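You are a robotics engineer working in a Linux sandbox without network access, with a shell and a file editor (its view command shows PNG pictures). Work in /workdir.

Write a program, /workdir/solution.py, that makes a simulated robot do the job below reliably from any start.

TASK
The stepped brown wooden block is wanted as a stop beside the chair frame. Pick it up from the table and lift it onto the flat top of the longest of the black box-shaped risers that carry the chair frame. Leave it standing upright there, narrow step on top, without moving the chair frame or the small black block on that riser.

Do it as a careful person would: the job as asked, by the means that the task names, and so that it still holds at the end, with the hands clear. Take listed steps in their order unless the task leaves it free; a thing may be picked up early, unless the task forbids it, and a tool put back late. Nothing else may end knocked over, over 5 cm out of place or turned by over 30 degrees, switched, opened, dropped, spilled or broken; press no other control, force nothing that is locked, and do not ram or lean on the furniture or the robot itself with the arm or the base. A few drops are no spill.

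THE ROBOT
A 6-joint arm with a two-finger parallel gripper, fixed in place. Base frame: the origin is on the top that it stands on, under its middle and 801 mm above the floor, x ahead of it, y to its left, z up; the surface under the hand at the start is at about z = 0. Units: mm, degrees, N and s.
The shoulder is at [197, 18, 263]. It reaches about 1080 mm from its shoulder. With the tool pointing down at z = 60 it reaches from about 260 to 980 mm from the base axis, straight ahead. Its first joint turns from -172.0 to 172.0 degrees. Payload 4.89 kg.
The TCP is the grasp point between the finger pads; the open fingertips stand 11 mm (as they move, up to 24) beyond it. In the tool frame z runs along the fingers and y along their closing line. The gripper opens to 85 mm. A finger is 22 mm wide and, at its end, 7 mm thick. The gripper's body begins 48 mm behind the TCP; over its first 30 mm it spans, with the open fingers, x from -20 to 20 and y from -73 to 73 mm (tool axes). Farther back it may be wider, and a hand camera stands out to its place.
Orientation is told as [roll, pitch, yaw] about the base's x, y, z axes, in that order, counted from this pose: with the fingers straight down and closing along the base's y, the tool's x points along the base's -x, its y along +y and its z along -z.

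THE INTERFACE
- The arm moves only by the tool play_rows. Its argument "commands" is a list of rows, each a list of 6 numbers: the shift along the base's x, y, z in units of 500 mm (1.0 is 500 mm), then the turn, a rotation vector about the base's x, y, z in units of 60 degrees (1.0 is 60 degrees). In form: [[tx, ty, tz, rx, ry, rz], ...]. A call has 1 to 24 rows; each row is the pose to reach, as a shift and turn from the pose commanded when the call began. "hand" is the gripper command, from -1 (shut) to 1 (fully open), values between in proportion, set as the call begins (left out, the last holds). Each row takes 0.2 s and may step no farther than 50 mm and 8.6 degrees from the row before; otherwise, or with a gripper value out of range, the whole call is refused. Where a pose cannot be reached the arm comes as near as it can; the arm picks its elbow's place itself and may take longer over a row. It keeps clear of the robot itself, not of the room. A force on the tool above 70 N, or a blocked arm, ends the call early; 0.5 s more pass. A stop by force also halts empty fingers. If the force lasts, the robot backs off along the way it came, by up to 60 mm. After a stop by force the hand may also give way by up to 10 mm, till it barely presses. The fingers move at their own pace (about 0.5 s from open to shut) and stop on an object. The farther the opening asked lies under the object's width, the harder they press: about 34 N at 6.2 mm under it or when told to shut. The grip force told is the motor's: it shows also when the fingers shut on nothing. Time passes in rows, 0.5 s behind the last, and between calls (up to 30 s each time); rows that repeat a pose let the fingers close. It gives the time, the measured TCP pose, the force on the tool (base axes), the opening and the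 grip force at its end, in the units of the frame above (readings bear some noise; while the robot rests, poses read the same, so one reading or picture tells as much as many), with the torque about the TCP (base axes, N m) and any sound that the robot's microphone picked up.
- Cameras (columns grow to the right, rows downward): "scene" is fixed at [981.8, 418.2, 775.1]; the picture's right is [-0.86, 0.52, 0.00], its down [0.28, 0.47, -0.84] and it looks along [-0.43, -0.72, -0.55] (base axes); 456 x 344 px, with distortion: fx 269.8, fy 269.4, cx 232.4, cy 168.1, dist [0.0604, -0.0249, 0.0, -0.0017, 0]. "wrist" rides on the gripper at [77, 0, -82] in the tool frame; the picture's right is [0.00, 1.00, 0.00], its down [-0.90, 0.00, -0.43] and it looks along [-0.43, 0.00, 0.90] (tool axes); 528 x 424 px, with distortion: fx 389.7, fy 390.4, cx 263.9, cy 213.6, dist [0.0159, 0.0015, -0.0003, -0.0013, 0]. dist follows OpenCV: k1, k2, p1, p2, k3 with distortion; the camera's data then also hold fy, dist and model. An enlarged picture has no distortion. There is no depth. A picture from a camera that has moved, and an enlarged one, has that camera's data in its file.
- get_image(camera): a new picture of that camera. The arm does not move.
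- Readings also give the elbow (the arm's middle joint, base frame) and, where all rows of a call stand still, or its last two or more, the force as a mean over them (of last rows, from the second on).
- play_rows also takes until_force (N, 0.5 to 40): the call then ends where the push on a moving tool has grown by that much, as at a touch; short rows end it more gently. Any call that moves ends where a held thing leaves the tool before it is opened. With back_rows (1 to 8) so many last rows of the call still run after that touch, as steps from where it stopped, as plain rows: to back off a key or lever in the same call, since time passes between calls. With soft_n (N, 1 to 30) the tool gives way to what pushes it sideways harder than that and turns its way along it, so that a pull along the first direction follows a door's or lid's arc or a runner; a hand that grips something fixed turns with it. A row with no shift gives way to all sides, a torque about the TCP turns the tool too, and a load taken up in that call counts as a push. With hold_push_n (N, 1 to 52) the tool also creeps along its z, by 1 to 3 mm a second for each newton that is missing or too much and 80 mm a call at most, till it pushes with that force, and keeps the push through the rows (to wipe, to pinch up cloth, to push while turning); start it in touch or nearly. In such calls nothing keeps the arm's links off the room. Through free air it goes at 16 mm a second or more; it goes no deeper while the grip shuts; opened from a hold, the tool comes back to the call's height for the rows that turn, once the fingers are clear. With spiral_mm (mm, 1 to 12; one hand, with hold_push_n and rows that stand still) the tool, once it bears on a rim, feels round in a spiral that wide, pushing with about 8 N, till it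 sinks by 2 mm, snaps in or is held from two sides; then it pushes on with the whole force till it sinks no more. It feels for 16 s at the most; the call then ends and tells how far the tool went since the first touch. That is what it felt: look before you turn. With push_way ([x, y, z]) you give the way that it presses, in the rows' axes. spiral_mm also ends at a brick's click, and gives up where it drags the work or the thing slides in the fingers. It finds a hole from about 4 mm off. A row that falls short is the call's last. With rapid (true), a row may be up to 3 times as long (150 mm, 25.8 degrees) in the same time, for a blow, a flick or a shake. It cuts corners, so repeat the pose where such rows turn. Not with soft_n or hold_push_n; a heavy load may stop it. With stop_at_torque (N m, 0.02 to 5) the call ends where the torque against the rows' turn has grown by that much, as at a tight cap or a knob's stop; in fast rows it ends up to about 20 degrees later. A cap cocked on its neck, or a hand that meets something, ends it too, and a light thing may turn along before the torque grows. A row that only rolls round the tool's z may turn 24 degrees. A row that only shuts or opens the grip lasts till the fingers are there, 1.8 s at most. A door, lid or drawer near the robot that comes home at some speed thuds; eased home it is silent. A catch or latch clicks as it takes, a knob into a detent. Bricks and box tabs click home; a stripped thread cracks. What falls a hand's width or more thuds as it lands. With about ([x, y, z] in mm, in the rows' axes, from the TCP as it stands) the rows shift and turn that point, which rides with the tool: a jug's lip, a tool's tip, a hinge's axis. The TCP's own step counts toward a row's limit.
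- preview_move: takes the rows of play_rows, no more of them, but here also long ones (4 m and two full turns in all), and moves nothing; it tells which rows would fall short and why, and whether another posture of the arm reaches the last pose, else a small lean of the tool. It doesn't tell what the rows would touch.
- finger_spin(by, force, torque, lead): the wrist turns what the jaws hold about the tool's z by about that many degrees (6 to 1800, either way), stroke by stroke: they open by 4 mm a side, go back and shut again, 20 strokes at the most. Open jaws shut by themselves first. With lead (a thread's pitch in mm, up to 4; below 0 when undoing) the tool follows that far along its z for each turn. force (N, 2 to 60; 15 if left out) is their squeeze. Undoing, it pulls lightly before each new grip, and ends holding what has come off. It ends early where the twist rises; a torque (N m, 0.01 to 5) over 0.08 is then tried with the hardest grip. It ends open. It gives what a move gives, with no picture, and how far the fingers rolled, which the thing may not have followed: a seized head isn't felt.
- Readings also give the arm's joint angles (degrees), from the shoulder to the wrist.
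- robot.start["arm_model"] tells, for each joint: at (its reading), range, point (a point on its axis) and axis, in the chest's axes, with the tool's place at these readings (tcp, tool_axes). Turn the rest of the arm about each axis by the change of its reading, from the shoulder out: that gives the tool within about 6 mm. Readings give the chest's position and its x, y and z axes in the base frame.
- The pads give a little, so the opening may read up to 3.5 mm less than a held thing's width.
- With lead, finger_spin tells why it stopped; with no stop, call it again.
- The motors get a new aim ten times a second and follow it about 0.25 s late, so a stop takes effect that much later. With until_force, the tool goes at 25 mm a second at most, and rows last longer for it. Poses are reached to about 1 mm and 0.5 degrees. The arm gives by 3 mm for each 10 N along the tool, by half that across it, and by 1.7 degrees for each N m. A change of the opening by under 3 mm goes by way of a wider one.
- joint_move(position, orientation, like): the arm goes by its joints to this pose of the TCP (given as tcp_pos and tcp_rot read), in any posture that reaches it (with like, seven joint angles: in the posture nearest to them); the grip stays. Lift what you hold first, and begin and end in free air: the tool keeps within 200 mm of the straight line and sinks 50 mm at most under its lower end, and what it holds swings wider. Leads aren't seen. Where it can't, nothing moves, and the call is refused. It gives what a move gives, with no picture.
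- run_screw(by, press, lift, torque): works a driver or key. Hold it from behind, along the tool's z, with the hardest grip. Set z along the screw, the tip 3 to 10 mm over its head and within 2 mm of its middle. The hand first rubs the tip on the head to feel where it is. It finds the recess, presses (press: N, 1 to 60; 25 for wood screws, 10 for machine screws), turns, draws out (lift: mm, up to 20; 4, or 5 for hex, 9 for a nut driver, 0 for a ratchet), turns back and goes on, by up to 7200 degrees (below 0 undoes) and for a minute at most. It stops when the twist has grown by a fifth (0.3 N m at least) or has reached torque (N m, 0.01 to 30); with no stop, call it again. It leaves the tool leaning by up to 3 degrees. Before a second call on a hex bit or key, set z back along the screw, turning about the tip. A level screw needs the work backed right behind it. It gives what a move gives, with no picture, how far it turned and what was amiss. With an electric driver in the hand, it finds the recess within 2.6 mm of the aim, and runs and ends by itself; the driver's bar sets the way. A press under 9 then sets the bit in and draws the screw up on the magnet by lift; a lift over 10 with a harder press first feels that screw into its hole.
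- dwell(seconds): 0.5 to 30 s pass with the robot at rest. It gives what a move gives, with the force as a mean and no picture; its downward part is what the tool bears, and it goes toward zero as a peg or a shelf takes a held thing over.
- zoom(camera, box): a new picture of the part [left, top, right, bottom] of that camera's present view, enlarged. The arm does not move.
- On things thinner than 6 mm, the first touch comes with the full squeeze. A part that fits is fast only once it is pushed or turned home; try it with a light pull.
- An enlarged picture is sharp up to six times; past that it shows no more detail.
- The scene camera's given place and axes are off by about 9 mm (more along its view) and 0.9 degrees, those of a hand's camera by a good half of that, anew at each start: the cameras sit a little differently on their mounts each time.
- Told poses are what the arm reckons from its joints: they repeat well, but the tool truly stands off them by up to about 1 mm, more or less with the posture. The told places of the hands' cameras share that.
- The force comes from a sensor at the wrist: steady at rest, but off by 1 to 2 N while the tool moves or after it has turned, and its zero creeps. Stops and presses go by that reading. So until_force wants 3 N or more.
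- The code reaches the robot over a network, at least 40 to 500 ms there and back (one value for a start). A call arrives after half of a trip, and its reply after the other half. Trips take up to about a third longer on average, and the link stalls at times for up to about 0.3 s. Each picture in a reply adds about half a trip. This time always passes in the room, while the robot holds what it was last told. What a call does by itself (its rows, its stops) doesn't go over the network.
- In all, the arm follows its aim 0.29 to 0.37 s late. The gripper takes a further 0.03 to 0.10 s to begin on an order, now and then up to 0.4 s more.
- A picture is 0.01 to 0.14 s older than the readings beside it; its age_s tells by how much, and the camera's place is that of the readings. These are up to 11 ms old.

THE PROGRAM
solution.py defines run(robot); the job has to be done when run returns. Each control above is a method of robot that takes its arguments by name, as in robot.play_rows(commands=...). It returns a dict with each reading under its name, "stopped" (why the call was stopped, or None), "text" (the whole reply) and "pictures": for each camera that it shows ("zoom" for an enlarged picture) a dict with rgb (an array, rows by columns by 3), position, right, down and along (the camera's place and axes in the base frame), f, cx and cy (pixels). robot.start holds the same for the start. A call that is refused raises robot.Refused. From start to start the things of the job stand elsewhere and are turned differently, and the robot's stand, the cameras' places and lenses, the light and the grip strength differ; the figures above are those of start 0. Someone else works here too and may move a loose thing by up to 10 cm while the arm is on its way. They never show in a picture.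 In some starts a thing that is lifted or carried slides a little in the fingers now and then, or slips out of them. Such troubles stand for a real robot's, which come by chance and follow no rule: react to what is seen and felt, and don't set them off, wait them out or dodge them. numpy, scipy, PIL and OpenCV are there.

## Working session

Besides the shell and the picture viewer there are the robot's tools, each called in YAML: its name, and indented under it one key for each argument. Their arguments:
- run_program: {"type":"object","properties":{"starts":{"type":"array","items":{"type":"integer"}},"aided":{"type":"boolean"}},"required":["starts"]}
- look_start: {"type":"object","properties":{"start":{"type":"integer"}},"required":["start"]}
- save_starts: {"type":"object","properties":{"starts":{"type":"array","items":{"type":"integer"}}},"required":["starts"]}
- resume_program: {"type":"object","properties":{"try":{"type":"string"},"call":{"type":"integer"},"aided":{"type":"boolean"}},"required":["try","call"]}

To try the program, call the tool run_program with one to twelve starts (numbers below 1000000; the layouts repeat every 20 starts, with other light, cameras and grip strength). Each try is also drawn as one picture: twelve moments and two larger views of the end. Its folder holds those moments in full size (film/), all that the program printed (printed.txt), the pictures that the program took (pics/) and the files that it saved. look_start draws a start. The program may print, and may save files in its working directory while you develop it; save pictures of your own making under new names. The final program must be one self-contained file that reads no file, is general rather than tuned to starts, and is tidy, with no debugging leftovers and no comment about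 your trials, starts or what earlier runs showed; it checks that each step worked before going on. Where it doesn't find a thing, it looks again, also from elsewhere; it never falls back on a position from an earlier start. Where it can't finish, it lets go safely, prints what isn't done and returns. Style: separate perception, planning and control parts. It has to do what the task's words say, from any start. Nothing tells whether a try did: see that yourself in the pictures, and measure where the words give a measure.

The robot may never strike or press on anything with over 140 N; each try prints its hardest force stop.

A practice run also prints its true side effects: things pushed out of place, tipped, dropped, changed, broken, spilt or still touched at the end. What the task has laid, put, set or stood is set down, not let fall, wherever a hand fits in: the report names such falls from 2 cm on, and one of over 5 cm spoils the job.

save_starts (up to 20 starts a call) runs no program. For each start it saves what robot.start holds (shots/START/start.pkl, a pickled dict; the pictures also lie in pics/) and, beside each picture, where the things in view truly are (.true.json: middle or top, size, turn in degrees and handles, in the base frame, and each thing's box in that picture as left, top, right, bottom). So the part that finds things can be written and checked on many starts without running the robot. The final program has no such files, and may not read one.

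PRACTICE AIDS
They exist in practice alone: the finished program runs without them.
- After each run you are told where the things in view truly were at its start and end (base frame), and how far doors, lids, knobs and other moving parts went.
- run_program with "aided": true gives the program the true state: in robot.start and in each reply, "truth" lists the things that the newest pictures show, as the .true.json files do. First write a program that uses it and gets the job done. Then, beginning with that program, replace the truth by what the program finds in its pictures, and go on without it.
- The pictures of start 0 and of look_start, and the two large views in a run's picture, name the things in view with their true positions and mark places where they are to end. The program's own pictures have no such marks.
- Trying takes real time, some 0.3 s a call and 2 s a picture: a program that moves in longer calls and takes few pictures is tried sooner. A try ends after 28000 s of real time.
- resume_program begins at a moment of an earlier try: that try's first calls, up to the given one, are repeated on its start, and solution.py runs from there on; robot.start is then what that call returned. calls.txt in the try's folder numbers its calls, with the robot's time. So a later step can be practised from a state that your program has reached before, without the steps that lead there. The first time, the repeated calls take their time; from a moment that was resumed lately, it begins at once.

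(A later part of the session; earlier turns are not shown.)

```bash
cd /workdir; sed -n 260,720p solution.py
```

```text
        middles, radii = robot_spheres
        outside = np.linalg.norm(middles - self.eye, axis=1) > radii + 10
        self.robot = middles[outside], radii[outside]
        self._slopes = {}

    @property
    def eye(self):
        return self.pose[:3, 3]

    def project(self, points):
        local = (points - self.eye) @ self.pose[:3, :3]
        return self.centre + self.focal * local[..., :2] / np.maximum(local[..., 2:], 1)

    def on_level(self, pixels, height):
        """Where the rays through these pixels meet a level plane."""
        flat = (np.asarray(pixels, float) - self.centre) / self.focal
        rays = flat @ self.pose[:3, :2].T + self.pose[:3, 2]
        return self.eye + rays * (height - self.eye[2]) / np.minimum(rays[..., 2:], -1e-3)

    def scale(self, point):
        """Pixels to the mm at that point."""
        return self.focal[0] / max((point - self.eye) @ self.pose[:3, 2], 1)

    def holds(self, pixels):
        return ((pixels > 3) & (pixels < self.size - 4)).all(-1)

    def shows(self, points, boxes=()):
        """Whether points are in the picture, hidden neither by the robot nor by the boxes."""
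        seen = self.holds(self.project(points)) & ~spheres_hide(*self.robot, self.eye, points)
        for box in boxes:
            seen &= ~box.hides(self.eye, points)
        return seen

    @staticmethod
    def read(layer, pixels):
        return ndimage.map_coordinates(layer, [pixels[..., 1], pixels[..., 0]], order=1)

    def edge_normals(self, points, onward):
        pixels = self.project(points)
        along = self.project(onward) - pixels
        along /= np.linalg.norm(along, axis=-1, keepdims=True) + 1e-9
        return pixels, along[..., ::-1] * [1, -1]

    def edge_strength(self, pixels, normals, blur):
        """The step in brightness and colour across an edge with these normals."""
        if blur not in self._slopes:
            self._slopes[blur] = [[2.5 * blur * ndimage.gaussian_filter(layer, blur, order)
                                   for order in ((0, 1), (1, 0))]
                                  for layer in (self.light, np.maximum(self.warmth, 0.1))]
        strength = 0
        for slopes in self._slopes[blur]:
            dx, dy = (self.read(slope, pixels) for slope in slopes)
            across = np.abs(dx * normals[..., 0] + dy * normals[..., 1])
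            along = np.abs(dx * normals[..., 1] - dy * normals[..., 0])
            strength = strength + np.maximum(across - 1.5 * along, 0)
        return strength


class Outline:
    """Points along the edges of a thing made of boxes, for matching it to pictures."""

    def __init__(self, boxes, samples):
        self.boxes = boxes
        self.samples = np.array(samples)
        self.points, self.onward, *beside = np.swapaxes(self.samples, 0, 1)
        self.faces = [points - self.points for points in beside]

    @classmethod
    def of(cls, boxes, spacing):
        samples = []
        for box, axis, a, b in product(boxes, range(3), (-1, 1), (-1, 1)):
            way, first, second = np.roll(np.eye(3), -axis, 0)
            count = max(2, int(2 * box.half[axis] / spacing))
            for share in (2 * np.arange(count) + 1) / count - 1:
                point = (share * way + a * first + b * second) * box.half
                samples.append(carry(box.pose, point + [0 * way, way, a * first, b * second]))
        return cls(boxes, samples)

    def visible_part(self, picture, pose, others=()):
        screens = [*others, *(box.at(pose) for box in self.boxes)]
        return Outline(self.boxes, self.samples[picture.shows(carry(pose, self.points), screens)])

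    def support(self, picture, poses, blur):
        """For each pose, from 0 to 1, how well the picture's edges bear it out."""
        if len(poses) > 1000:
            return np.concatenate([self.support(picture, half, blur) for half in np.array_split(poses, 2)])
        points = carry(poses, self.points)
        pixels, normals = picture.edge_normals(points, carry(poses, self.onward))
        to_eye = (picture.eye - points) @ poses[:, :3, :3]
        facing = np.any([(to_eye * face).sum(-1) > 0 for face in self.faces], 0)
        strength = np.tanh(picture.edge_strength(pixels, normals, blur) / 0.15)
        return (strength * facing).sum(-1) / np.maximum(facing.sum(-1), 1)

    def rate(self, picture, pose, others=()):
        """The same for one pose, leaving out what is hidden."""
        part = self.visible_part(picture, pose, others)
        return part.support(picture, pose[None], 1.0)[0] * min(1, 6 * len(part.points) / len(self.points))

    def search(self, pictures, poses, blur):
        """The best borne out of many poses."""
        scores = np.mean([self.support(picture, poses, blur) for picture in pictures], 0)
        return Sighting(scores.max(), poses[scores.argmax()])

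    def match(self, picture, pose, reach, others=()):
        """Pair the visible points with edges up to `reach` pixels away.
        Gives a function that tells the misses, in weighted pixels, for a pose."""
        part = self.visible_part(picture, pose, others)
        pixels, normals = picture.edge_normals(carry(pose, part.points), carry(pose, part.onward))
        offsets = np.linspace(-reach, reach, 25)
        strength = picture.edge_strength(pixels + offsets[:, None, None] * normals, normals, 1.0)
        best = (strength * np.exp(-(offsets[:, None] / reach) ** 2 / 2)).argmax(0)
        found = pixels + offsets[best, None] * normals
        weight = np.tanh(strength.max(0) / 0.15)
        return lambda at: weight * ((picture.project(carry(at, part.points)) - found) * normals).sum(1)

    def refine(self, pictures, pose, reaches, others=(), freedom=ON_SURFACE, axes=np.eye(3)):
        """Settle a pose onto the edges, moving it only as `freedom` allows along the axes."""
        for reach in reaches:
            pivot = pose.copy()
            pivot[:3, :3] = axes
            rest = inverse(pivot) @ pose
            matches = [self.match(picture, pose, reach, others) for picture in pictures]

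            def misses(change):
                moved = pivot @ nudge(change @ freedom) @ rest
                return np.concatenate([change / 10] + [match(moved) for match in matches])

            fit = least_squares(misses, np.zeros(len(freedom)), loss="cauchy", f_scale=reach / 3,
                                max_nfev=8)
            pose = pivot @ nudge(fit.x @ freedom) @ rest
        return pose


BLOCK_OUTLINE = Outline.of(BLOCK_SLABS, 4)
RISER_OUTLINE = Outline.of([RISER], 10)
BLACK_BLOCK_OUTLINE = Outline.of([BLACK_BLOCK], 9)
SEAT_OUTLINE = Outline.of(SEAT_RAILS[:2], 20)
BENCH_OUTLINE = Outline.of([*SEAT_RAILS, *CHAIR_POSTS, RISER.at(RISER_UNDER_CHAIR), *SMALL_RISERS], 45)


def poses_around(pose, reach, step, swing, turn):
    shifts = np.arange(-reach, reach + 1e-6, step)
    return pose @ level_poses(list(product(shifts, shifts, np.arange(-swing, swing + 1e-6, turn))))


def chair_cues(picture):
    """Pale wood along the seat rails, dark bars along the posts and black where the risers
    stand: for each, its weight, how far every pixel looks like it, and its points on the chair."""
    pixels_a_mm = picture.focal[0] / np.linalg.norm(picture.eye - [0, 0, 300])
    wide, slack = (np.ones((2 * int(mm * pixels_a_mm) + 1,) * 2, np.uint8) for mm in (38, 9))
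    thin_warm = cv2.morphologyEx(picture.warmth, cv2.MORPH_TOPHAT, wide)
    thin_dark = cv2.morphologyEx(picture.light, cv2.MORPH_BLACKHAT, wide)
    wood = np.clip((thin_warm - 0.1) / 0.12, 0, 1) * (picture.light > 0.1) * (picture.warmth > 0.17)
    bars = np.clip(thin_dark / 0.6, 0.3, 1) * (picture.light < 0.35)
    black = np.clip((-0.2 - picture.light) / 0.5, 0, 1)
    layers = [cv2.dilate(wood, slack), cv2.dilate(bars, slack), black]
    for layer, (middle, radius) in product(layers, zip(*picture.robot)):
        if picture.holds(picture.project(middle)):
            cv2.circle(layer, np.int32(picture.project(middle)).tolist(),
                       int(0.8 * radius * picture.scale(middle)), 0.45, -1)
    risers = [RISER.at(RISER_UNDER_CHAIR), *SMALL_RISERS]
    points = [np.vstack([bar.spine(9) for bar in SEAT_RAILS]),
              np.vstack([bar.spine(7) for bar in CHAIR_POSTS]),
              np.vstack([carry(box.pose, CORNER_SIGNS[::2] * box.half * 0.7) for box in risers])]
    return list(zip((0.45, 0.3, 0.25), layers, points))


def vote_for_chair(picture, cues, pitch):
    """Try every place and turn around the robot, as if the camera were pitched by so much."""
    step, count, pad = 15, 141, 40
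    line = step * (np.arange(count + 2 * pad) - count // 2 - pad)
    ground = np.stack(np.meshgrid(line, line, [0], indexing="ij"), -1)[:, :, 0]
    turns = level_poses([(0, 0, yaw) for yaw in range(0, 360, 3)])
    votes = np.zeros((len(turns), count, count), np.float32)
    for weight, layer, points in cues:
        for point in points:
            pixels = picture.project(ground + [0, 0, point[2]]) + picture.focal * [0, np.radians(pitch)]
            plan = picture.read(layer, pixels) * weight / len(points)
            for vote, (i, j) in zip(votes, np.rint(carry(turns, point)[:, 0, :2] / step).astype(int) + pad):
                vote += plan[i:i + count, j:j + count]
    peaks = np.argwhere(votes == ndimage.maximum_filter(votes, 9, mode=("wrap", "nearest", "nearest")))
    return [Sighting(votes[k, i, j], pose_at(line[i + pad], line[j + pad]) @ turns[k])
            for k, i, j in peaks[np.argsort(-votes[tuple(peaks.T)])[:3]]]


def find_chair(picture):
    """The chair frame in a picture of the room. Of many guesses, ever fewer are fitted further."""
    cues = chair_cues(picture)
    guesses = [(vote, vote, pose) for pitch in (0, -1.2, 1.2)
               for vote, pose in vote_for_chair(picture, cues, pitch)]
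    for kept, reach in ((len(guesses), 16), (5, 40), (2, 16)):
        fits = [(vote, settle_chair(picture, pose, reach)) for _, vote, pose in guesses[:kept]]
        guesses = sorted(((support * vote ** 0.5, vote, pose) for vote, (support, pose) in fits),
                         key=lambda guess: -guess[0])
    score, _, pose = guesses[0]
    return Sighting(score, levelled(pose))


def settle_chair(picture, guess, reach):
    """Fit the chair frame to edges within reach to the side. Its height is left free, so that its
    distance follows from its size in the picture rather than from the camera's uncertain pitch."""
    sight = guess[:3, 3] + [0, 0, 330] - picture.eye
    ways = np.array([sight / np.linalg.norm(sight), picture.pose[:3, 0], picture.pose[:3, 1]])
    shifts = np.array(list(product(range(-125, 126, 25), range(-reach, reach + 1, 8), range(-16, 17, 8))))
    poses = np.repeat(poses_around(levelled(guess), 0, 1, 6, 2)[None], len(shifts), 0)
    poses[..., :3, 3] = guess[:3, 3] + (shifts @ ways)[:, None]
    found = BENCH_OUTLINE.visible_part(picture, guess).search([picture], np.concatenate(poses), 1.5).pose
    fits = [BENCH_OUTLINE.refine([picture], pose, (3, 2, 2), freedom=NEARLY_LEVEL) for pose in (guess, found)]
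    return best_first(Sighting(BENCH_OUTLINE.rate(picture, pose), pose) for pose in fits)[0]


def chair_bars(chair):
    return [bar.at(chair) for bar in SEAT_RAILS + CHAIR_POSTS]


def find_riser(pictures, chair):
    """The long riser in close pictures, near where the chair frame needs it:
    how well they bear it out, and where each of them has it."""
    poses, bars = poses_around(chair @ RISER_UNDER_CHAIR, 102, 6, 8, 2), chair_bars(chair)
    scores = sum(RISER_OUTLINE.support(picture, poses, 3.0) for picture in pictures)
    rivals = []
    for _ in range(8):
        guess = poses[scores.argmax()]
        scores[np.linalg.norm(poses[:, :2, 3] - guess[:2, 3], axis=1) < 25] = 0
        seeming = [RISER_OUTLINE.refine([picture], guess, (8, 6, 4, 3), bars, NEARLY_LEVEL)
                   for picture in pictures]
        rates = [RISER_OUTLINE.rate(picture, pose, bars) * is_near(pose, guess, 30, 5)
                 for picture, pose in zip(pictures, seeming)]
        rivals.append((np.mean(rates), seeming))
    return max(rivals, key=lambda rival: rival[0])


class Mount:
    """How the hand's camera sits on its mount, learnt from things seen from several sides."""

    def __init__(self):
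        self.offset = np.eye(4)
        self.pictures = []
        self.things = []

    def learn(self, outline, resting, pictures, seeming, others=()):
        """Take in a thing that rests near a pose and seems to be at a slightly different one
        in each picture. Gives its pose once the camera's offset explains the differences."""
        matches = [outline.match(picture, pose, 2.5, others) for picture, pose in zip(pictures, seeming)]
        self.things.append((resting, matches))
        self.pictures += pictures

        def poses(change):
            return [pose_at(*pose[:3, 3]) @ nudge(shift @ ON_SURFACE) @ pose_at(*-pose[:3, 3]) @ pose
                    for (pose, _), shift in zip(self.things, change[6:].reshape(-1, 3))]

        def misses(change):
            self.offset = nudge(change[:6])
            for picture in self.pictures:
                picture.pose = picture.told @ self.offset
            edges = np.concatenate([match(pose) for pose, (_, matches) in zip(poses(change), self.things)
                                    for match in matches])
            return np.r_[change[:6] / [3, 3, 4, 0.35, 0.35, 0.35], edges / (1 + edges ** 2) ** 0.25]

        change = least_squares(misses, np.zeros(6 + 3 * len(self.things)), max_nfev=60).x
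        misses(change)
        return poses(change)[-1]


def find_seat(pictures, riser):
    """The chair frame, by the seat rails that stand on the riser."""
    chair = riser @ inverse(RISER_UNDER_CHAIR)
    return SEAT_OUTLINE.search(pictures, poses_around(chair, 24, 3, 4, 1), 2.0)


def find_black_block(pictures, riser, chair):
    """The small black block, anywhere on the riser in front of the chair frame. It shows by its
    edges and its dark sides. The score tells by how much it beats every other place."""
    poses = riser @ level_poses(list(product(range(-170, 171, 5), range(-120, 121, 5), range(0, 180, 15))))
    poses = poses[(inverse(chair) @ poses)[:, 1, 3] < -15]
    sides = np.array([(1, 0, -0.3), (-1, 0, -0.3), (0, 1, -0.3), (0, -1, -0.3)]) * BLACK_BLOCK.half
    sides = carry(poses @ BLACK_BLOCK.pose, sides)
    scores = 0
    for picture in pictures:
        light = picture.read(picture.light, picture.project(sides))
        light -= np.median(light)
        dark = np.clip(0.5 - light.min(1), 0.3, 1) * (light.max(1) < 0.5)
        in_sight = picture.shows(sides.mean(1), chair_bars(chair))
        scores = scores + BLACK_BLOCK_OUTLINE.support(picture, poses, 2.0) * dark * in_sight
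    pose = poses[scores.argmax()]
    elsewhere = np.linalg.norm(poses[:, :2, 3] - pose[:2, 3], axis=1) > 55
    lead = 1 - scores[elsewhere].max() / max(scores.max(), 1e-6)
    return Sighting(lead, BLACK_BLOCK_OUTLINE.refine(pictures, pose, (4, 2)))


def brown_patches(picture, height=0):
    """Places of brown patches that could be the block at this height, the likeliest first."""
    _, labels, stats, middles = cv2.connectedComponentsWithStats(np.uint8(picture.brown))
    patches = []
    for label in 1 + np.flatnonzero(stats[1:, cv2.CC_STAT_AREA] > 20):
        place = picture.on_level(middles[label], height + 33)
        area = stats[label, cv2.CC_STAT_AREA] / picture.scale(place) ** 2
        if area > 700 and np.hypot(*place[:2]) < 1100:
            off_colour = abs(np.median(picture.warmth[labels == label]) - 0.56) / 0.06
            patches.append(Sighting(-off_colour - 1.5 * abs(np.log(area / 6500)), pose_at(*place)))
    return best_first(patches)


def silhouette(picture, block, shrink):
    mask = np.zeros(picture.brown[::shrink, ::shrink].shape, np.uint8)
    for slab in BLOCK_SLABS:
        corners = np.clip(picture.project(slab.at(block).corners()), -3000, 3000)
        cv2.fillConvexPoly(mask, cv2.convexHull(np.int32(16 * corners / shrink)), 1, shift=4)
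    return mask


def overlap(picture, block, others=()):
    """From 0 to 1, how well the block's silhouette agrees with the brown in the picture."""
    inside, brown = silhouette(picture, block, 2), picture.brown[::2, ::2]
    around = cv2.dilate(inside, np.ones((13, 13), np.uint8)) > 0
    bare = picture.on_level(2 * np.argwhere((inside > 0) & ~brown)[:, ::-1], block[2, 3])
    return (brown & (inside > 0)).sum() / ((brown & around).sum() + picture.shows(bare, others).sum() + 30)


def rate_block(picture, block, others=()):
    return overlap(picture, block, others) * BLOCK_OUTLINE.rate(picture, block, others)


def block_guesses(picture, place, height):
    """The rests and turns of the block whose silhouettes best fit the brown near a place."""
    shrink, reach = 3, 20
    known = np.float32(picture.brown[::shrink, ::shrink])
    brown, bare = np.pad(known, reach), np.pad(1 - known, reach)
    guesses = []
    for rest, yaw in product(RESTS.values(), range(0, 360, 10)):
        block = pose_at(*place[:2], height, yaw=yaw) @ rest
        inside = silhouette(picture, block, shrink)
        around = cv2.dilate(inside, np.ones((13, 13), np.uint8))
        x, y, wide, high = cv2.boundingRect(around)
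        if not wide:
            continue
        window = np.s_[y:y + high + 2 * reach, x:x + wide + 2 * reach]
        hit, spill, lack = (
            cv2.matchTemplate(layer[window], np.float32(shape[y:y + high, x:x + wide]), cv2.TM_CCORR)
            for layer, shape in ((brown, inside), (brown, around), (bare, inside)))
        _, score, _, shift = cv2.minMaxLoc(hit / (spill + lack + 10))
        pixel = picture.project(block[:3, 3]) + shrink * (np.array(shift) - reach)
        block[:3, 3] = picture.on_level(pixel, block[2, 3])
        guesses.append(Sighting(score, block))
    return distinct(best_first(guesses), 25)[:7]


def distinct(sightings, angle):
    kept = []
    for sighting in sightings[:60]:
        if not any(is_near(sighting.pose, other.pose, 20, angle) for other in kept):
            kept.append(sighting)
    return kept


def settle_block(pictures, block, others=()):
    block = BLOCK_OUTLINE.refine(pictures, block, (9, 5, 3), others)
    return Sighting(np.mean([rate_block(picture, block, others) for picture in pictures]), block)


def seeming_block(picture, block, others=()):
    """Where one picture, whose camera may sit a little askew, has a block said to be at a pose.
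    The score drops where the two differ by more than the camera can explain."""
    part = BLOCK_OUTLINE.visible_part(picture, block, others)
    found = []
    for guess in (block, part.search([picture], poses_around(np.eye(4), 21, 3, 0, 1) @ block, 3.0).pose):
        pose = BLOCK_OUTLINE.refine([picture], guess, (7, 4, 3), others, LEVEL)
        shift, turn = np.linalg.norm(difference(block, pose), axis=1)
        misfit = 1 + (shift / 30) ** 2 + (turn / 12) ** 2
        found.append(Sighting(rate_block(picture, pose, others) / misfit, pose))
    return best_first(found)[0]


def confirm_block(pictures, sightings, others):
    """The sighting that all the pictures clearly bear out, and where each has it; or None."""
    rivals = []
    for _, pose in distinct(sightings, 20):
        scores, seeming = zip(*(seeming_block(picture, pose, others) for picture in pictures))
        rivals.append((np.mean(scores) + min(scores), pose, seeming))
    score, pose, seeming = max(rivals, key=lambda rival: rival[0])
    doubts = [other for other, place, _ in rivals if abs(place[2, 3] - pose[2, 3]) > 5]
    return (pose, seeming) if score > max([0.9, *doubts]) + 0.1 else None


def find_block(picture, supports):
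    """For each place where the block may be, on the table or on one of the boxes,
    its likeliest poses there."""
    for support in (None, *supports):
        height = 0 if support is None else support.top
        for _, patch in brown_patches(picture, height)[:2]:
            place = patch[:3, 3]
            if support is None and any(box.hides(picture.eye, place + [0, 0, 10]) for box in supports):
                continue
            if support is None or support.distance(np.r_[place[:2], height]) < 15:
                found = [settle_block([picture], guess, supports)
                         for score, guess in block_guesses(picture, place, height) if score > 0.5]
                found = [sighting for sighting in distinct(best_first(found), 10) if sighting.score > 0.3]
                if found:
                    yield found[:4]


def find_held_block(picture, tool, grip):
    """The block between the fingers, where it may have slid or swung from the planned grip."""
    planned = tool @ inverse(grip)
    part = BLOCK_OUTLINE.visible_part(picture, planned)
    guesses = [(planned, 0.04)]
    for depth in range(-4, 37, 8):
        slips = np.array([pose_at(x, 0, z, pitch=pitch) for x, z, pitch
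                          in product(range(-24, 25, 3), (depth, depth + 4), range(-30, 31, 5))])
        guesses.append((part.search([picture], tool @ slips @ inverse(grip), 4.0).pose, 0))
    found = []
    for block, credit in guesses:
        block = BLOCK_OUTLINE.refine([picture], block, (12, 8, 5, 3), (), IN_FINGERS, tool[:3, :3])
        found.append(Sighting(rate_block(picture, block) + credit, block))
    return best_first(found)[0]


class Table:
    """What the hand's camera has seen of the table: where it is bare, and the loose things."""

    STEP, REACH = 10, 1000
    THING_HEIGHT = 50
    SIGHT = 2.3   # how far a picture is trusted, in heights of its camera

    def __init__(self):
        line = np.arange(-self.REACH, self.REACH + 1, self.STEP)
        self.points = np.stack(np.meshgrid(line, line, [0], indexing="ij"), -1)[:, :, 0]
        self.seen = np.zeros((len(line), len(line)), bool)
        self.bare = self.seen.copy()
        self.space = np.zeros(self.bare.shape)
        self.things = []

    def unseen_near(self, places, reach):
        """The points of the table within reach of the places that no picture has shown."""
        points = self.points[~self.seen]
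        return points[KDTree(places[:, :2]).query(points[:, :2])[0] < reach]

    def space_at(self, points):
        """How far around each point the table is known to be bare."""
        cells = (np.moveaxis(points, -1, 0)[:2] + self.REACH) / self.STEP
        return ndimage.map_coordinates(self.space, cells, order=1)

    def add(self, picture, known, block=None):
        """Take in a picture, apart from the known boxes and the block in it."""
        seen = np.linalg.norm(self.points - picture.eye, axis=-1) < self.SIGHT * picture.eye[2]
        seen[seen] = picture.shows(self.points[seen], known)
        if seen.sum() < 50:
            return
        pixels = picture.project(self.points[seen])
        light = np.clip(np.percentile(picture.read(picture.light, pixels), 40), 0, 1)
        odd = np.uint8((picture.light > light + 0.45) | (np.abs(picture.warmth) > 0.2))
        if block is not None and picture.holds(picture.project(BLOCK.at(block).corners())).any():
            odd[cv2.dilate(silhouette(picture, block, 1), np.ones((17, 17), np.uint8)) > 0] = 0
        odd = cv2.morphologyEx(odd, cv2.MORPH_OPEN, np.ones((5, 5), np.uint8))
        self.seen |= seen
        self.bare[seen] |= picture.read(np.float32(cv2.dilate(odd, np.ones((9, 9), np.uint8))), pixels) == 0
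        self.space = self.STEP * ndimage.distance_transform_edt(self.bare)
        self._note_things(picture, odd, known, block)

    def _note_things(self, picture, odd, known, block):
        """Replace the loose things that the picture ought to show by those that it does show."""
```

View /workdir/runs/028_start1003/film.png

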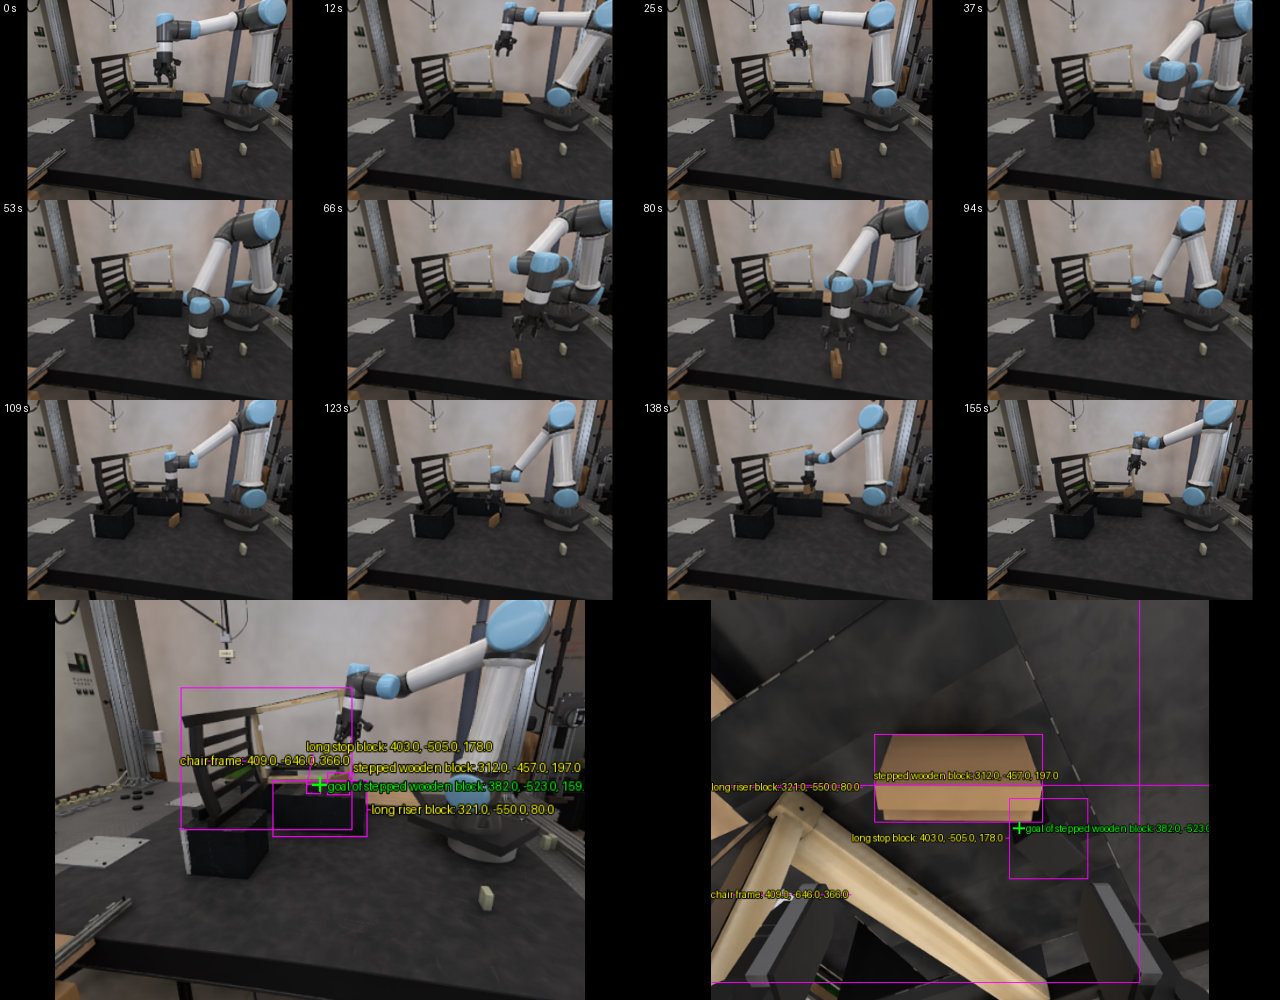

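View /workdir/runs/028_start1011/film.png

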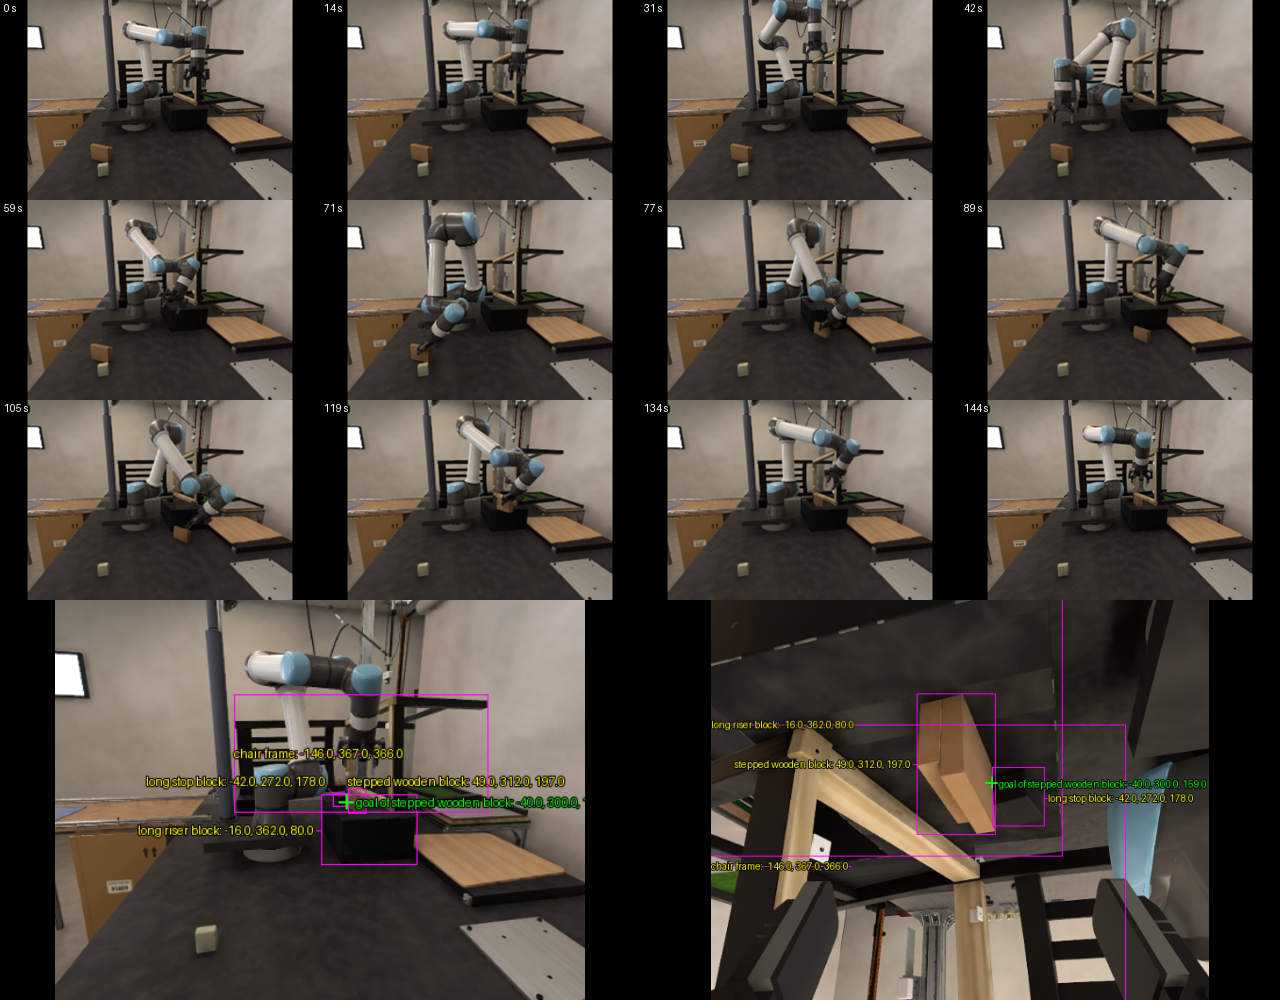

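```bash
cd /workdir; sed -n 720,1200p solution.py
```

```text
        """Replace the loose things that the picture ought to show by those that it does show."""
        screens = known if block is None else [*known, BLOCK.at(block)]
        self.things = [box for box in self.things if not picture.shows(box.corners(), screens).all()]
        count, labels, stats, middles = cv2.connectedComponentsWithStats(odd)
        for label in range(1, count):
            place = picture.on_level(middles[label], self.THING_HEIGHT / 2)
            side = np.sqrt(stats[label, cv2.CC_STAT_AREA]) / picture.scale(place)
            close = np.linalg.norm(place - picture.eye) < self.SIGHT * picture.eye[2]
            like_block = picture.brown[labels == label].mean() > 0.5
            if close and 18 < side < 90 and not like_block and picture.shows(place[None], known)[0]:
                self.things.append(Box(pose_at(*place), (0.75 * side, 0.75 * side, self.THING_HEIGHT)))


# ======================================================================================
# Planning
# ======================================================================================

Move = namedtuple("Move", "grip legs target")

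CARRY_HEIGHT = 25.0   # the block is carried this far over what is below, so it cannot fall far
ENDS = ("on one end", "on the other end")
# The block is too long to be held by its ends, so from lying it gets upright by way of an end.
NEXT_RESTS = {name: ("upright",) if name in ("upright", *ENDS) else ENDS for name in RESTS}


def tool_spheres(gap):
    """Spheres (x, y, z, radius) in the tool frame that cover the hand at this opening."""
    spheres = [(0, 0, z, 44) for z in (-257, -215, -175, -135, -100)]
    spheres += [(84, 0, -95, 28), (-54, 0, -95, 32), (0, 0, -70, 22)]
    for side in (-1, 1):
        spheres += [(0, side * (gap / 4 + 28), -60, 24), (0, side * (gap / 2 + 14), -30, 17),
                    (0, side * (gap / 2 + 6), -8, 12), (0, side * (gap / 2 + 5), 12 - gap / 8, 11)]
    return np.array(spheres, float)


def held_spheres(grip):
    """The same for the hand and the block; a grip is the tool's pose in the block's frame."""
    middles = carry(inverse(grip), np.array(list(product((-42, 0, 42), (-10, 10), (-29, 29)))))
    return np.vstack([tool_spheres(grip_width(grip)), np.column_stack([middles, [9] * len(middles)])])


def grip_width(grip):
    return 2 * BLOCK.half[np.abs(grip[:3, 1]).argmax()]


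def grip_opening(grip):
    return min(grip_width(grip) + 26, FULL_OPENING)


def in_plane(seen, planned):
    """The seen grip, departing from the planned one only as the flat pads allow."""
    shift, turn = difference(np.eye(4), inverse(seen) @ planned)
    return planned @ inverse(pose_at(shift[0], 0, shift[2], pitch=turn[1]))


def grips_between(rest, next_rest, tilts, offset=0):
    """Grips that serve in both rests, leaning by one of the tilts in each: the fingers close
    level and reach toward the block's middle as far as the palm and the surface allow."""
    rests = np.array([RESTS[rest], RESTS[next_rest]])
    angles = {(quarter + side * tilt) % 360
              for quarter, side, tilt in product(range(0, 360, 90), (-1, 1), tilts)}
    palm = np.array([(x, 0, -48) for x in range(-20, 21, 4)])
    grips = []
    for roll, yaw, angle in product((0, 90), (0, 180), sorted(angles)):
        grip = pose_at(x=offset, roll=roll) @ pose_at(yaw=yaw, pitch=angle) @ TOOL_DOWN
        if any(abs(tool[2, 1]) > 0.01 or round(180 - lean(tool)) not in tilts for tool in rests @ grip):
            continue
        reach = SHUT_TIPS - 13 * (grip_width(grip) / FULL_OPENING) ** 2.3
        tips = np.array([(-11, 0, reach), (11, 0, reach)])
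        while BLOCK.distance(carry(grip, palm)).min() < 7 or carry(rests @ grip, tips)[..., 2].min() < 3.5:
            grip = grip @ pose_at(z=-1)
        grips.append(grip)
    return grips


def backed_off(tool):
    """The pose from which the fingers come in along their own direction."""
    return tool @ pose_at(z=-85)


def spot_margin(spots, bench):
    """How much room poses of the block have on the riser: inside its edge, well short of its
    ends so as to be beside the chair frame, and clear of that frame and of the black block."""
    foot = carry(spots, np.array(list(product((-50, -25, 0, 25, 50), (-18, 0, 18), [-30]))))
    to_end, to_edge = (RISER.half - np.abs(RISER.at(bench.riser).local(foot))).min(1).T[:2]
    to_frame = (SEAT_FACE - carry(inverse(bench.chair), foot)[..., 1]).min(1)
    to_black_block = BLACK_BLOCK.at(bench.black_block).distance(foot).min(1)
    return np.min([to_edge, to_end - 52, to_frame - 65, to_black_block], 0)


def is_in_place(block, bench):
    on_riser = abs(underside(block) - RISER_HEIGHT) < 5
    return on_riser and rest_of(block) == "upright" and spot_margin(block[None], bench)[0] > 5


class Sweep:
    """Ways for the block between two rests: it shifts, tips about a level axis and spins
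    about the vertical, the way round that comes nearest to `about` degrees."""

    def __init__(self, block, target, about):
        self.block, self.target = block, target
        new_up = block[:3, :3] @ target[2, :3]
        self.tip = 90 * np.cross(new_up, [0, 0, 1])
        tipped = Rotation.from_rotvec(self.tip, degrees=True).as_matrix() @ block[:3, :3]
        self.spin = about + wrap(yaw_of(target[:3, :3] @ tipped.T) - about)

    def poses(self, bends, count):
        """For each set of bends (waves by x, y, spin and tip), poses just above the table."""
        t = np.linspace(0, 1, count)
        waves = np.sin(np.pi * np.outer(t, [1, 2])) @ bends
        spun, tipped = np.clip(t[:, None] + waves[..., 2:], 0, 1).reshape(-1, 2).T
        turns = (Rotation.from_rotvec(np.outer(spun, [0, 0, self.spin]), degrees=True)
                 * Rotation.from_rotvec(np.outer(tipped, self.tip), degrees=True))
        poses = np.tile(np.eye(4), (len(bends), count, 1, 1))
        poses[..., :3, :3] = turns.as_matrix().reshape(-1, count, 3, 3) @ self.block[:3, :3]
        poses[..., :2, 3] = np.linspace(self.block[:2, 3], self.target[:2, 3], count) + waves[..., :2]
        poses[..., 2, 3] = CARRY_HEIGHT - underside(poses)
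        return poses


class Arm:
    """The arm's kinematics and outline. Joint angles come as arrays of N x 6."""

    def __init__(self, start):
        model = start["arm_model"]
        chest = np.eye(4)
        chest[:3] = np.column_stack([*start["chest axes"], start["chest position"]])
        self.moving = [i for i, axis in enumerate(model["axis"]) if np.any(axis)]
        self.zero = np.array(model["at"])[self.moving]
        self.limits = np.array(model["range"], float)[self.moving]
        self.limits[[2, 4]] = (11, 157), (16, 164)   # neither stretched, folded nor gimbal-locked
        self.points = carry(chest, np.array(model["point"])[self.moving])
        self.axes = np.array(model["axis"])[self.moving] @ chest[:3, :3].T
        self.axes /= np.linalg.norm(self.axes, axis=1, keepdims=True)
        tool = np.eye(4)
        tool[:3] = np.column_stack([*model["tool_axes"], model["tcp"]])
        self.tool = chest @ tool

    def forward(self, joints):
        """The tool's poses, and the point and the axis of every joint."""
        joints = np.atleast_2d(joints)
        frame = np.tile(np.eye(4), (len(joints), 1, 1))
        points, axes = [], []
        for point, axis, angle in zip(self.points, self.axes, (joints - self.zero).T):
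            points.append(carry(frame, point)[:, 0])
            axes.append(frame[:, :3, :3] @ axis)
            step = np.tile(np.eye(4), (len(joints), 1, 1))
            step[:, :3, :3] = Rotation.from_rotvec(np.outer(angle, axis), degrees=True).as_matrix()
            step[:, :3, 3] = point - step[:, :3, :3] @ point
            frame = frame @ step
        return frame @ self.tool, np.stack(points, 1), np.stack(axes, 1)

    def solve(self, poses, seeds=None):
        """Joint angles, elbow up, for these tool poses, and which poses are in reach."""
        poses = np.reshape(poses, (-1, 4, 4))
        joints = self._seeds(poses) if seeds is None else np.array(seeds, float, ndmin=2)
        for _ in range(14):
            tools, points, axes = self.forward(joints)
            turn = Rotation.from_matrix(poses[:, :3, :3] @ tools[:, :3, :3].swapaxes(1, 2))
            error = np.hstack([(poses - tools)[:, :3, 3] / 300, turn.as_rotvec()])
            if np.abs(error).max() < 1e-4:
                break
            levers = np.cross(axes, tools[:, None, :3, 3] - points) / 300
            effect = np.concatenate([levers, axes], 2)
            step = np.linalg.solve(effect @ effect.swapaxes(1, 2) + 1e-3 * np.eye(6),
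                                   effect @ error[..., None])[..., 0]
            joints += np.degrees(step / np.maximum(1, np.abs(step).max(1, keepdims=True) / 0.4))
        if seeds is None:
            joints[:, [0, 5]] = wrap(joints[:, [0, 5]])
        inside = (joints > self.limits[:, 0] + 4) & (joints < self.limits[:, 1] - 4)
        return joints, (np.abs(error).max(1) < 0.003) & inside.all(1)

    def _seeds(self, poses):
        way = poses[:, :2, 3] - 240 * poses[:, :2, 2] - self.points[0, :2]
        heading = np.degrees(np.arctan2(way[:, 1], way[:, 0])) - 20
        yaw = np.degrees(np.arctan2(-poses[:, 0, 1], poses[:, 1, 1]))
        seeds = np.tile([0.0, 0, 110, 110, 90, 0], (len(poses), 1))
        seeds[:, 0], seeds[:, 5] = heading, wrap(heading - yaw)
        return seeds

    def spheres(self, joints, on_tool):
        """Middles and radii of spheres covering the trunk, the forearm and the tool."""
        tools, points, axes = self.forward(joints)
        base, shoulder, elbow, wrist, knuckle, _ = points.swapaxes(0, 1)
        side, twist = axes[:, 1], axes[:, 4]

        def links(*specs):
            middles = [np.linspace(a, b, count, axis=1) for a, b, count, _ in specs]
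            return np.concatenate(middles, 1), np.concatenate([[r] * n for _, _, n, r in specs])

        trunk = links((base - [0, 0, 100], base + [0, 0, 15], 3, 64),
                      (base + 50 * side, shoulder + 20 * side, 3, 64),
                      (shoulder, elbow + 131 * side, 9, 50))
        forearm = links((elbow + 12 * side, elbow + 145 * side, 5, 62), (elbow, wrist, 9, 44),
                        (wrist - 15 * side, knuckle, 4, 44),
                        (knuckle + 18 * twist, knuckle - 60 * twist, 3, 44))
        return trunk, forearm, (carry(tools, on_tool[:, :3]), on_tool[:, 3])


class Planner:
    """Chooses poses and routes that keep the arm off the known things and off itself."""

    ROOMY = 45.0        # more clearance than this is of no further worth
    TIGHT = 10.0        # less than this is not accepted
    LEVEL_BONUS = 14.0  # the heights of the table and the riser are known better than places
    SELF_FACTOR = 2.0   # and so are the robot's own parts

    def __init__(self, arm, table):
        self.arm = arm
        self.table = table
        self.bench = None
        self.fixtures = []
        self.supports = []
        self.headroom = []
        self._spots = {}
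        self._random = np.random.default_rng(0)

    def furnish(self, bench, doubt=0):
        """Keep off the chair frame and the risers, whose places are uncertain by `doubt`."""
        boxes = [box.at(bench.chair) for box in CHAIR_HULL + SMALL_RISERS]
        boxes.append(RISER.at(raised(bench.riser, -self.LEVEL_BONUS)))
        if bench.black_block is not None:
            boxes.append(BLACK_BLOCK.at(bench.black_block))
        self.bench = bench
        self.fixtures = [Box(box.pose, 2 * (box.half + [doubt, doubt, 0])) for box in boxes]
        self.supports = [RISER.at(bench.riser), BASE_PLATE]
        # The empty hand also leaves room for what may stand unseen on the table or the riser.
        self.headroom = [Box(np.eye(4), (4000, 4000, 60)), RISER.at(raised(bench.riser, 35))]
        self._spots = {}

    # ---- Room ----

    def clearance(self, joints, on_tool, others=()):
        """The least distance from anything, for each set of joint angles."""
        trunk, forearm, tool = self.arm.spheres(joints, on_tool)
        middles = np.concatenate([trunk[0], forearm[0], tool[0]], 1)
        radii = np.concatenate([trunk[1], forearm[1], tool[1]])
        room = [box.distance(middles) - radii for box in (*self.fixtures, *others)]
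        room += [box.distance(tool[0]) - tool[1] for box in self.table.things]
        room.append(middles[..., 2] - radii + self.LEVEL_BONUS)
        apart = np.linalg.norm(tool[0][:, :, None] - trunk[0][:, None], axis=-1)
        own = [(apart - trunk[1]).min(2) - tool[1], BASE_PLATE.distance(tool[0]) - tool[1],
               np.linalg.norm(middles[..., :2] - MAST_PLACE, axis=-1) - MAST_RADIUS - radii,
               MAST_HEAD.distance(middles) - radii]
        return np.hstack(room + [self.SELF_FACTOR * gaps for gaps in own]).min(1)

    def room_at(self, stages, on_tool, others=()):
        """For rival moves, each through one tool pose of every stage: their least clearance,
        which is -inf if it is too little or out of reach, and their first joint angles."""
        least, first, joints = np.inf, None, None
        for poses in stages:
            joints, reached = self.arm.solve(poses, joints)
            first = joints if first is None else first
            room = self.clearance(joints, on_tool, others)
            least = np.minimum(least, np.where(reached & (room >= self.TIGHT), room, -np.inf))
        return least, first

    @staticmethod
    def strain(joints):
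        """The cost of an elbow that juts out behind the robot and of a wrist near its stop."""
        return np.maximum(-25 - joints[:, 1], 0) + 0.2 * np.maximum(np.abs(joints[:, 5]) - 130, 0)

    def openness(self, places, riser=True):
        """How far places are from the things that stand on the table."""
        boxes = [box.at(self.bench.chair) for box in SMALL_RISERS] + self.table.things
        boxes += self.supports if riser else [BASE_PLATE]
        return np.min([box.distance(places * [1, 1, 0] + [0, 0, 30]) for box in boxes], 0)

    # ---- Routes ----

    def _bend(self, cost, spread):
        """The amplitudes of the waves that bend a route at the least cost."""
        best = np.zeros_like(spread)
        for _ in range(8):
            bends = best + spread * self._random.standard_normal((36, *spread.shape))
            bends[0] = best
            order = np.argsort(cost(bends))
            best, spread = bends[order[0]], 0.25 * spread + 0.6 * bends[order[:8]].std(0)
        return best

    def _effort(self, joints, places, room, roomy):
        """The cost of routes: their length, and where they have less room than their ends allow."""
        wanted = np.full(room.shape, roomy)
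        for end in ([0], [-1]):
            away = np.linalg.norm(places - places[:, end], axis=-1)
            wanted = np.minimum(wanted, room[:, end] + 0.1 * away)
        lack = np.maximum(wanted - room, 0)
        length = np.linalg.norm(np.diff(places, axis=1), axis=-1).sum(1)
        beyond = np.abs(joints - np.clip(joints, *self.arm.limits.T)).max((1, 2))
        return length + 15 * (lack.max(1) + lack.mean(1)) + 200 * beyond

    def _passable(self, room):
        return room.min() >= min(self.TIGHT, room[0] - 3, room[-1] - 3)

    def route(self, start, goal, on_tool, others):
        """Poses of the empty hand between two sets of joint angles, or None. The straight way
        in joint space is bent by a few waves that leave the tool's lean as it is."""
        def paths(bends, count):
            t = np.linspace(0, 1, count)
            mixes = np.array([[1, 0, 0, 0, 0, 0], [0, 1, 0, 1, 0, 0], [0, 0, 1, 1, 0, 0]])
            return start + np.outer(t, goal - start) + np.sin(np.pi * np.outer(t, [1, 2, 3])) @ bends @ mixes

        def cost(bends):
            joints = paths(bends, 26)
            flat, shape = joints.reshape(-1, 6), joints.shape[:2]
            room = self.clearance(flat, on_tool, others + self.headroom).reshape(shape)
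            places = self.arm.forward(flat)[0][:, :3, 3].reshape(*shape, 3)
            return self._effort(joints, places, room, self.ROOMY)

        for _ in range(3):
            joints = paths(self._bend(cost, np.outer([12.0, 6, 3], [0.6, 1, 1])), 80)
            if self._passable(self.clearance(joints, on_tool, others)):
                return self.arm.forward(joints)[0]
        return None

    def carry_route(self, block, target, grip):
        """Poses of the block from one rest to another, or None. They come in legs, each of
        which either keeps low over what is below or leads straight up or down."""
        held = held_spheres(grip)
        start, goal = self.arm.solve([block @ grip, target @ grip])[0]
        sweep = Sweep(block, target, (goal - start) @ [1, 0, 0, 0, 0, -1])
        steps = [box for box in self.supports
                 if any(abs(underside(end) - box.top) < 5 for end in (block, target))]

        def trace(bends, count):
            blocks = sweep.poses(bends, count)
            middles, radii = carry(blocks @ grip, held[:, :3]), held[:, 3]
            low = middles[..., 2] - radii < Table.THING_HEIGHT
            levels = Table.THING_HEIGHT * (low & (self.table.space_at(middles) < radii)).any(-1)
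            for box in steps:
                levels = np.maximum(levels, box.top * ((box.distance(middles) - radii).min(-1) < 40))
            levels = np.minimum(np.maximum.accumulate(levels, 1),
                                np.maximum.accumulate(levels[:, ::-1], 1)[:, ::-1])
            blocks[..., 2, 3] += levels
            seeds = np.tile(np.linspace(start, goal, count), (len(bends), 1))
            joints, reached = self.arm.solve(blocks @ grip, seeds)
            room = np.where(reached, self.clearance(joints, held), -20).reshape(levels.shape)
            return blocks, levels, joints.reshape(-1, count, 6), room

        def cost(bends):
            blocks, levels, joints, room = trace(bends, 22)
            places = blocks[..., :3, 3]
            turning = np.abs(np.diff(joints, axis=1)).max(2)
            # High over the table, go straight and keep to where a fallen block could be got at.
            high = (levels > 0) * (1 + 2 * (levels > Table.THING_HEIGHT))
            hemmed_in = np.maximum(190 - self.openness(places, riser=False), 0) / 50
            going = np.linalg.norm(np.diff(places[..., :2], axis=1), axis=-1)
            risk = high[:, 1:] * (going * (1 + hemmed_in[:, 1:]) + 0.5 * turning)
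            return self._effort(joints, places, room, 32) + (risk + turning).sum(1)

        for _ in range(2):
            bends = self._bend(cost, np.outer([1, 0.6], [70, 70, 0.15, 0.15]))
            blocks, levels, joints, room = (part[0] for part in trace(bends[None], 150))
            if room.min() > 0 and self._passable(room) and np.abs(np.diff(joints, axis=0)).max() < 60:
                legs, here = [], block
                for leg in np.split(blocks, np.flatnonzero(np.diff(levels)) + 1):
                    legs += [np.array([here, leg[0]]), leg]
                    here = leg[-1]
                legs.append(np.array([here, raised(target, CARRY_HEIGHT)]))
                return [leg for leg in legs if not is_near(leg[0], leg[-1], 3, 2)]
        return None

    def way_out(self, tool, gap):
        """Where the open hand draws back to: along its fingers if there is room, else upward."""
        room, _ = self.room_at([backed_off(tool)], tool_spheres(gap))
        return backed_off(tool) if np.isfinite(room[0]) else raised(tool, 70)

    def step_back(self, tool, joints):
        """If the hand is close to something: the pose to which it best draws straight back."""
        hand = tool_spheres(FULL_OPENING)
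        lack = self.ROOMY - self.clearance(joints, hand)[0]
        if lack < 10:
            return None
        ways = np.array([pose_at(yaw=heading, pitch=-rise)[:3, 0]
                         for heading, rise in product(range(0, 360, 10), (-20, 0, 20, 45, 80))])
        worth, joints = 0, np.tile(joints, (len(ways), 1))
        for length in np.linspace(0, min(lack + 10, 130), 6)[1:]:
            tools = np.array([pose_at(*length * way) for way in ways]) @ tool
            joints, reached = self.arm.solve(tools, joints)
            worth = worth + np.where(reached, self.clearance(joints, hand), -1000) / length
        return tools[worth.argmax()]

    # ---- Views ----

    def view(self, joints, points, distance, others, unlike):
        """A tool pose from which the hand's camera sees the points well, or None.
        It is turned away from the poses `unlike`, so that it shows something new."""
        target = np.mean(points, 0)
        choices = np.array(list(product(range(0, 360, 15), (20, 30, 40, 55), (1, 1.25, 1.6))))
        poses = []
        for heading, slant, far in choices:
            eye = carry(pose_at(*target, yaw=heading, pitch=-slant), [0, 0, far * distance])[0]
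            poses.append(pose_at(*eye, yaw=heading, pitch=CAMERA_SLANT - slant - 5) @ TOOL_DOWN
                         @ pose_at(*-CAMERA_ON_TOOL))
        poses, hand = np.array(poses), tool_spheres(FULL_OPENING)
        room, goals = self.room_at([poses], hand, others + self.headroom)
        worth = (np.minimum(room, 70) - 0.06 * np.abs(goals - joints).max(1) - self.strain(goals)
                 - 0.7 * np.abs(choices[:, 1] - 30) - 40 * (choices[:, 2] > 1.5))
        middles, radii = self.arm.spheres(goals, hand)[0]
        for i in np.flatnonzero(np.isfinite(worth)):
            worth[i] += 120 * self._in_sight(poses[i], points, middles[i], radii).mean()
            for other in unlike:
                angle = np.linalg.norm(difference(other, poses[i])[1])
                worth[i] -= np.interp(angle, (0, 40, 70), (150, 18, 0))
        return poses[worth.argmax()] if np.isfinite(worth.max()) else None

    def _in_sight(self, tool, points, middles, radii):
        camera = tool @ pose_at(*CAMERA_ON_TOOL, pitch=-CAMERA_SLANT)
        up, right, depth = carry(inverse(camera), points).T
        seen = (np.abs(up) < 0.5 * depth) & (np.abs(right) < 0.63 * depth)
        seen &= (up > -0.12 * depth) | (np.abs(right) < 0.33 * depth)
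        eye = camera[:3, 3]
        for box in self.fixtures:
            seen &= ~box.hides(eye, points)
        return seen & ~spheres_hide(middles, radii, eye, points)

    # ---- Moves of the block ----

    def handling(self, blocks, grip):
        """How well the block can be taken or left with this grip at each of the poses (-inf
        where not at all), and the joint angles there."""
        tools = np.reshape(blocks, (-1, 4, 4)) @ grip
        room, joints = self.room_at([tools, raised(tools, 40), backed_off(tools)],
                                    tool_spheres(grip_opening(grip)))
        return np.minimum(room, 35) - self.strain(joints), joints

    def _first_move(self, block, options):
        """Of options (worth, grip, target), the best for which the block has a way, or None."""
        for worth, grip, target in sorted(options, key=lambda option: -option[0])[:5]:
            legs = self.carry_route(block, target, grip) if np.isfinite(worth) else None
            if legs:
                return Move(grip, legs, target)
        return None

    def spots(self, grip):
        """Poses for the block on the riser, with their worth and joint angles for this grip."""
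        if not self._spots:
            places = list(product(range(-150, 151, 6), range(-102, 103, 6), range(0, 360, 10)))
            spots = self.bench.riser @ level_poses(places) @ raised(RESTS["upright"], RISER_HEIGHT)
            self._spots["all"] = spots[np.argsort(-spot_margin(spots, self.bench))[:900]]
        spots, key = self._spots["all"], grip.tobytes()
        if key not in self._spots:
            margin = spot_margin(spots, self.bench)
            ease, joints = self.handling(spots, grip)
            self._spots[key] = np.where(margin > 10, ease + 1.5 * np.minimum(margin, 26), -np.inf), joints
        return spots, *self._spots[key]

    def onto_riser(self, block):
        """The move that takes the upright block to a good spot on the riser, or None."""
        for offset in (0, -24, 24):
            options = []
            for tilt in (0, 15, 25, 32, 40):
                for grip in grips_between("upright", "upright", [tilt], offset):
                    taking, start = self.handling(block, grip)
                    if np.isfinite(taking[0]):
                        spots, worth, goals = self.spots(grip)
                        camera_low = grip[2, 0] < -0.01
                        worth = (worth + 0.4 * taking - 0.25 * tilt - 6 * camera_low
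                                 - 0.02 * np.abs(goals - start).max(1))
                        options.append((worth.max(), grip, spots[worth.argmax()]))
            move = self._first_move(block, options)
            if move:
                return move
        return None

    def free_places(self, block):
        """A few places on the bare table that are roomy and yet near the block."""
        places = self.table.points[self.table.space > 80]
        openness = self.openness(places)
        appeal = 0.15 * np.minimum(openness, 180) - 0.06 * np.linalg.norm(places - block[:3, 3], axis=1)
        chosen, left = [], np.where(openness > 80, appeal, -np.inf)
        while len(chosen) < 6 and np.isfinite(left).any():
            chosen.append(left.argmax())
            left[np.linalg.norm(places - places[chosen[-1]], axis=1) < 70] = -np.inf
        return places[chosen], appeal[chosen]

    def turn_over(self, block):
        """A move to a free place on the table that brings the block a step nearer to upright,
        or else to where there is room for that. None if there is none."""
        rest = rest_of(block)
        places, appeal = self.free_places(block)
```

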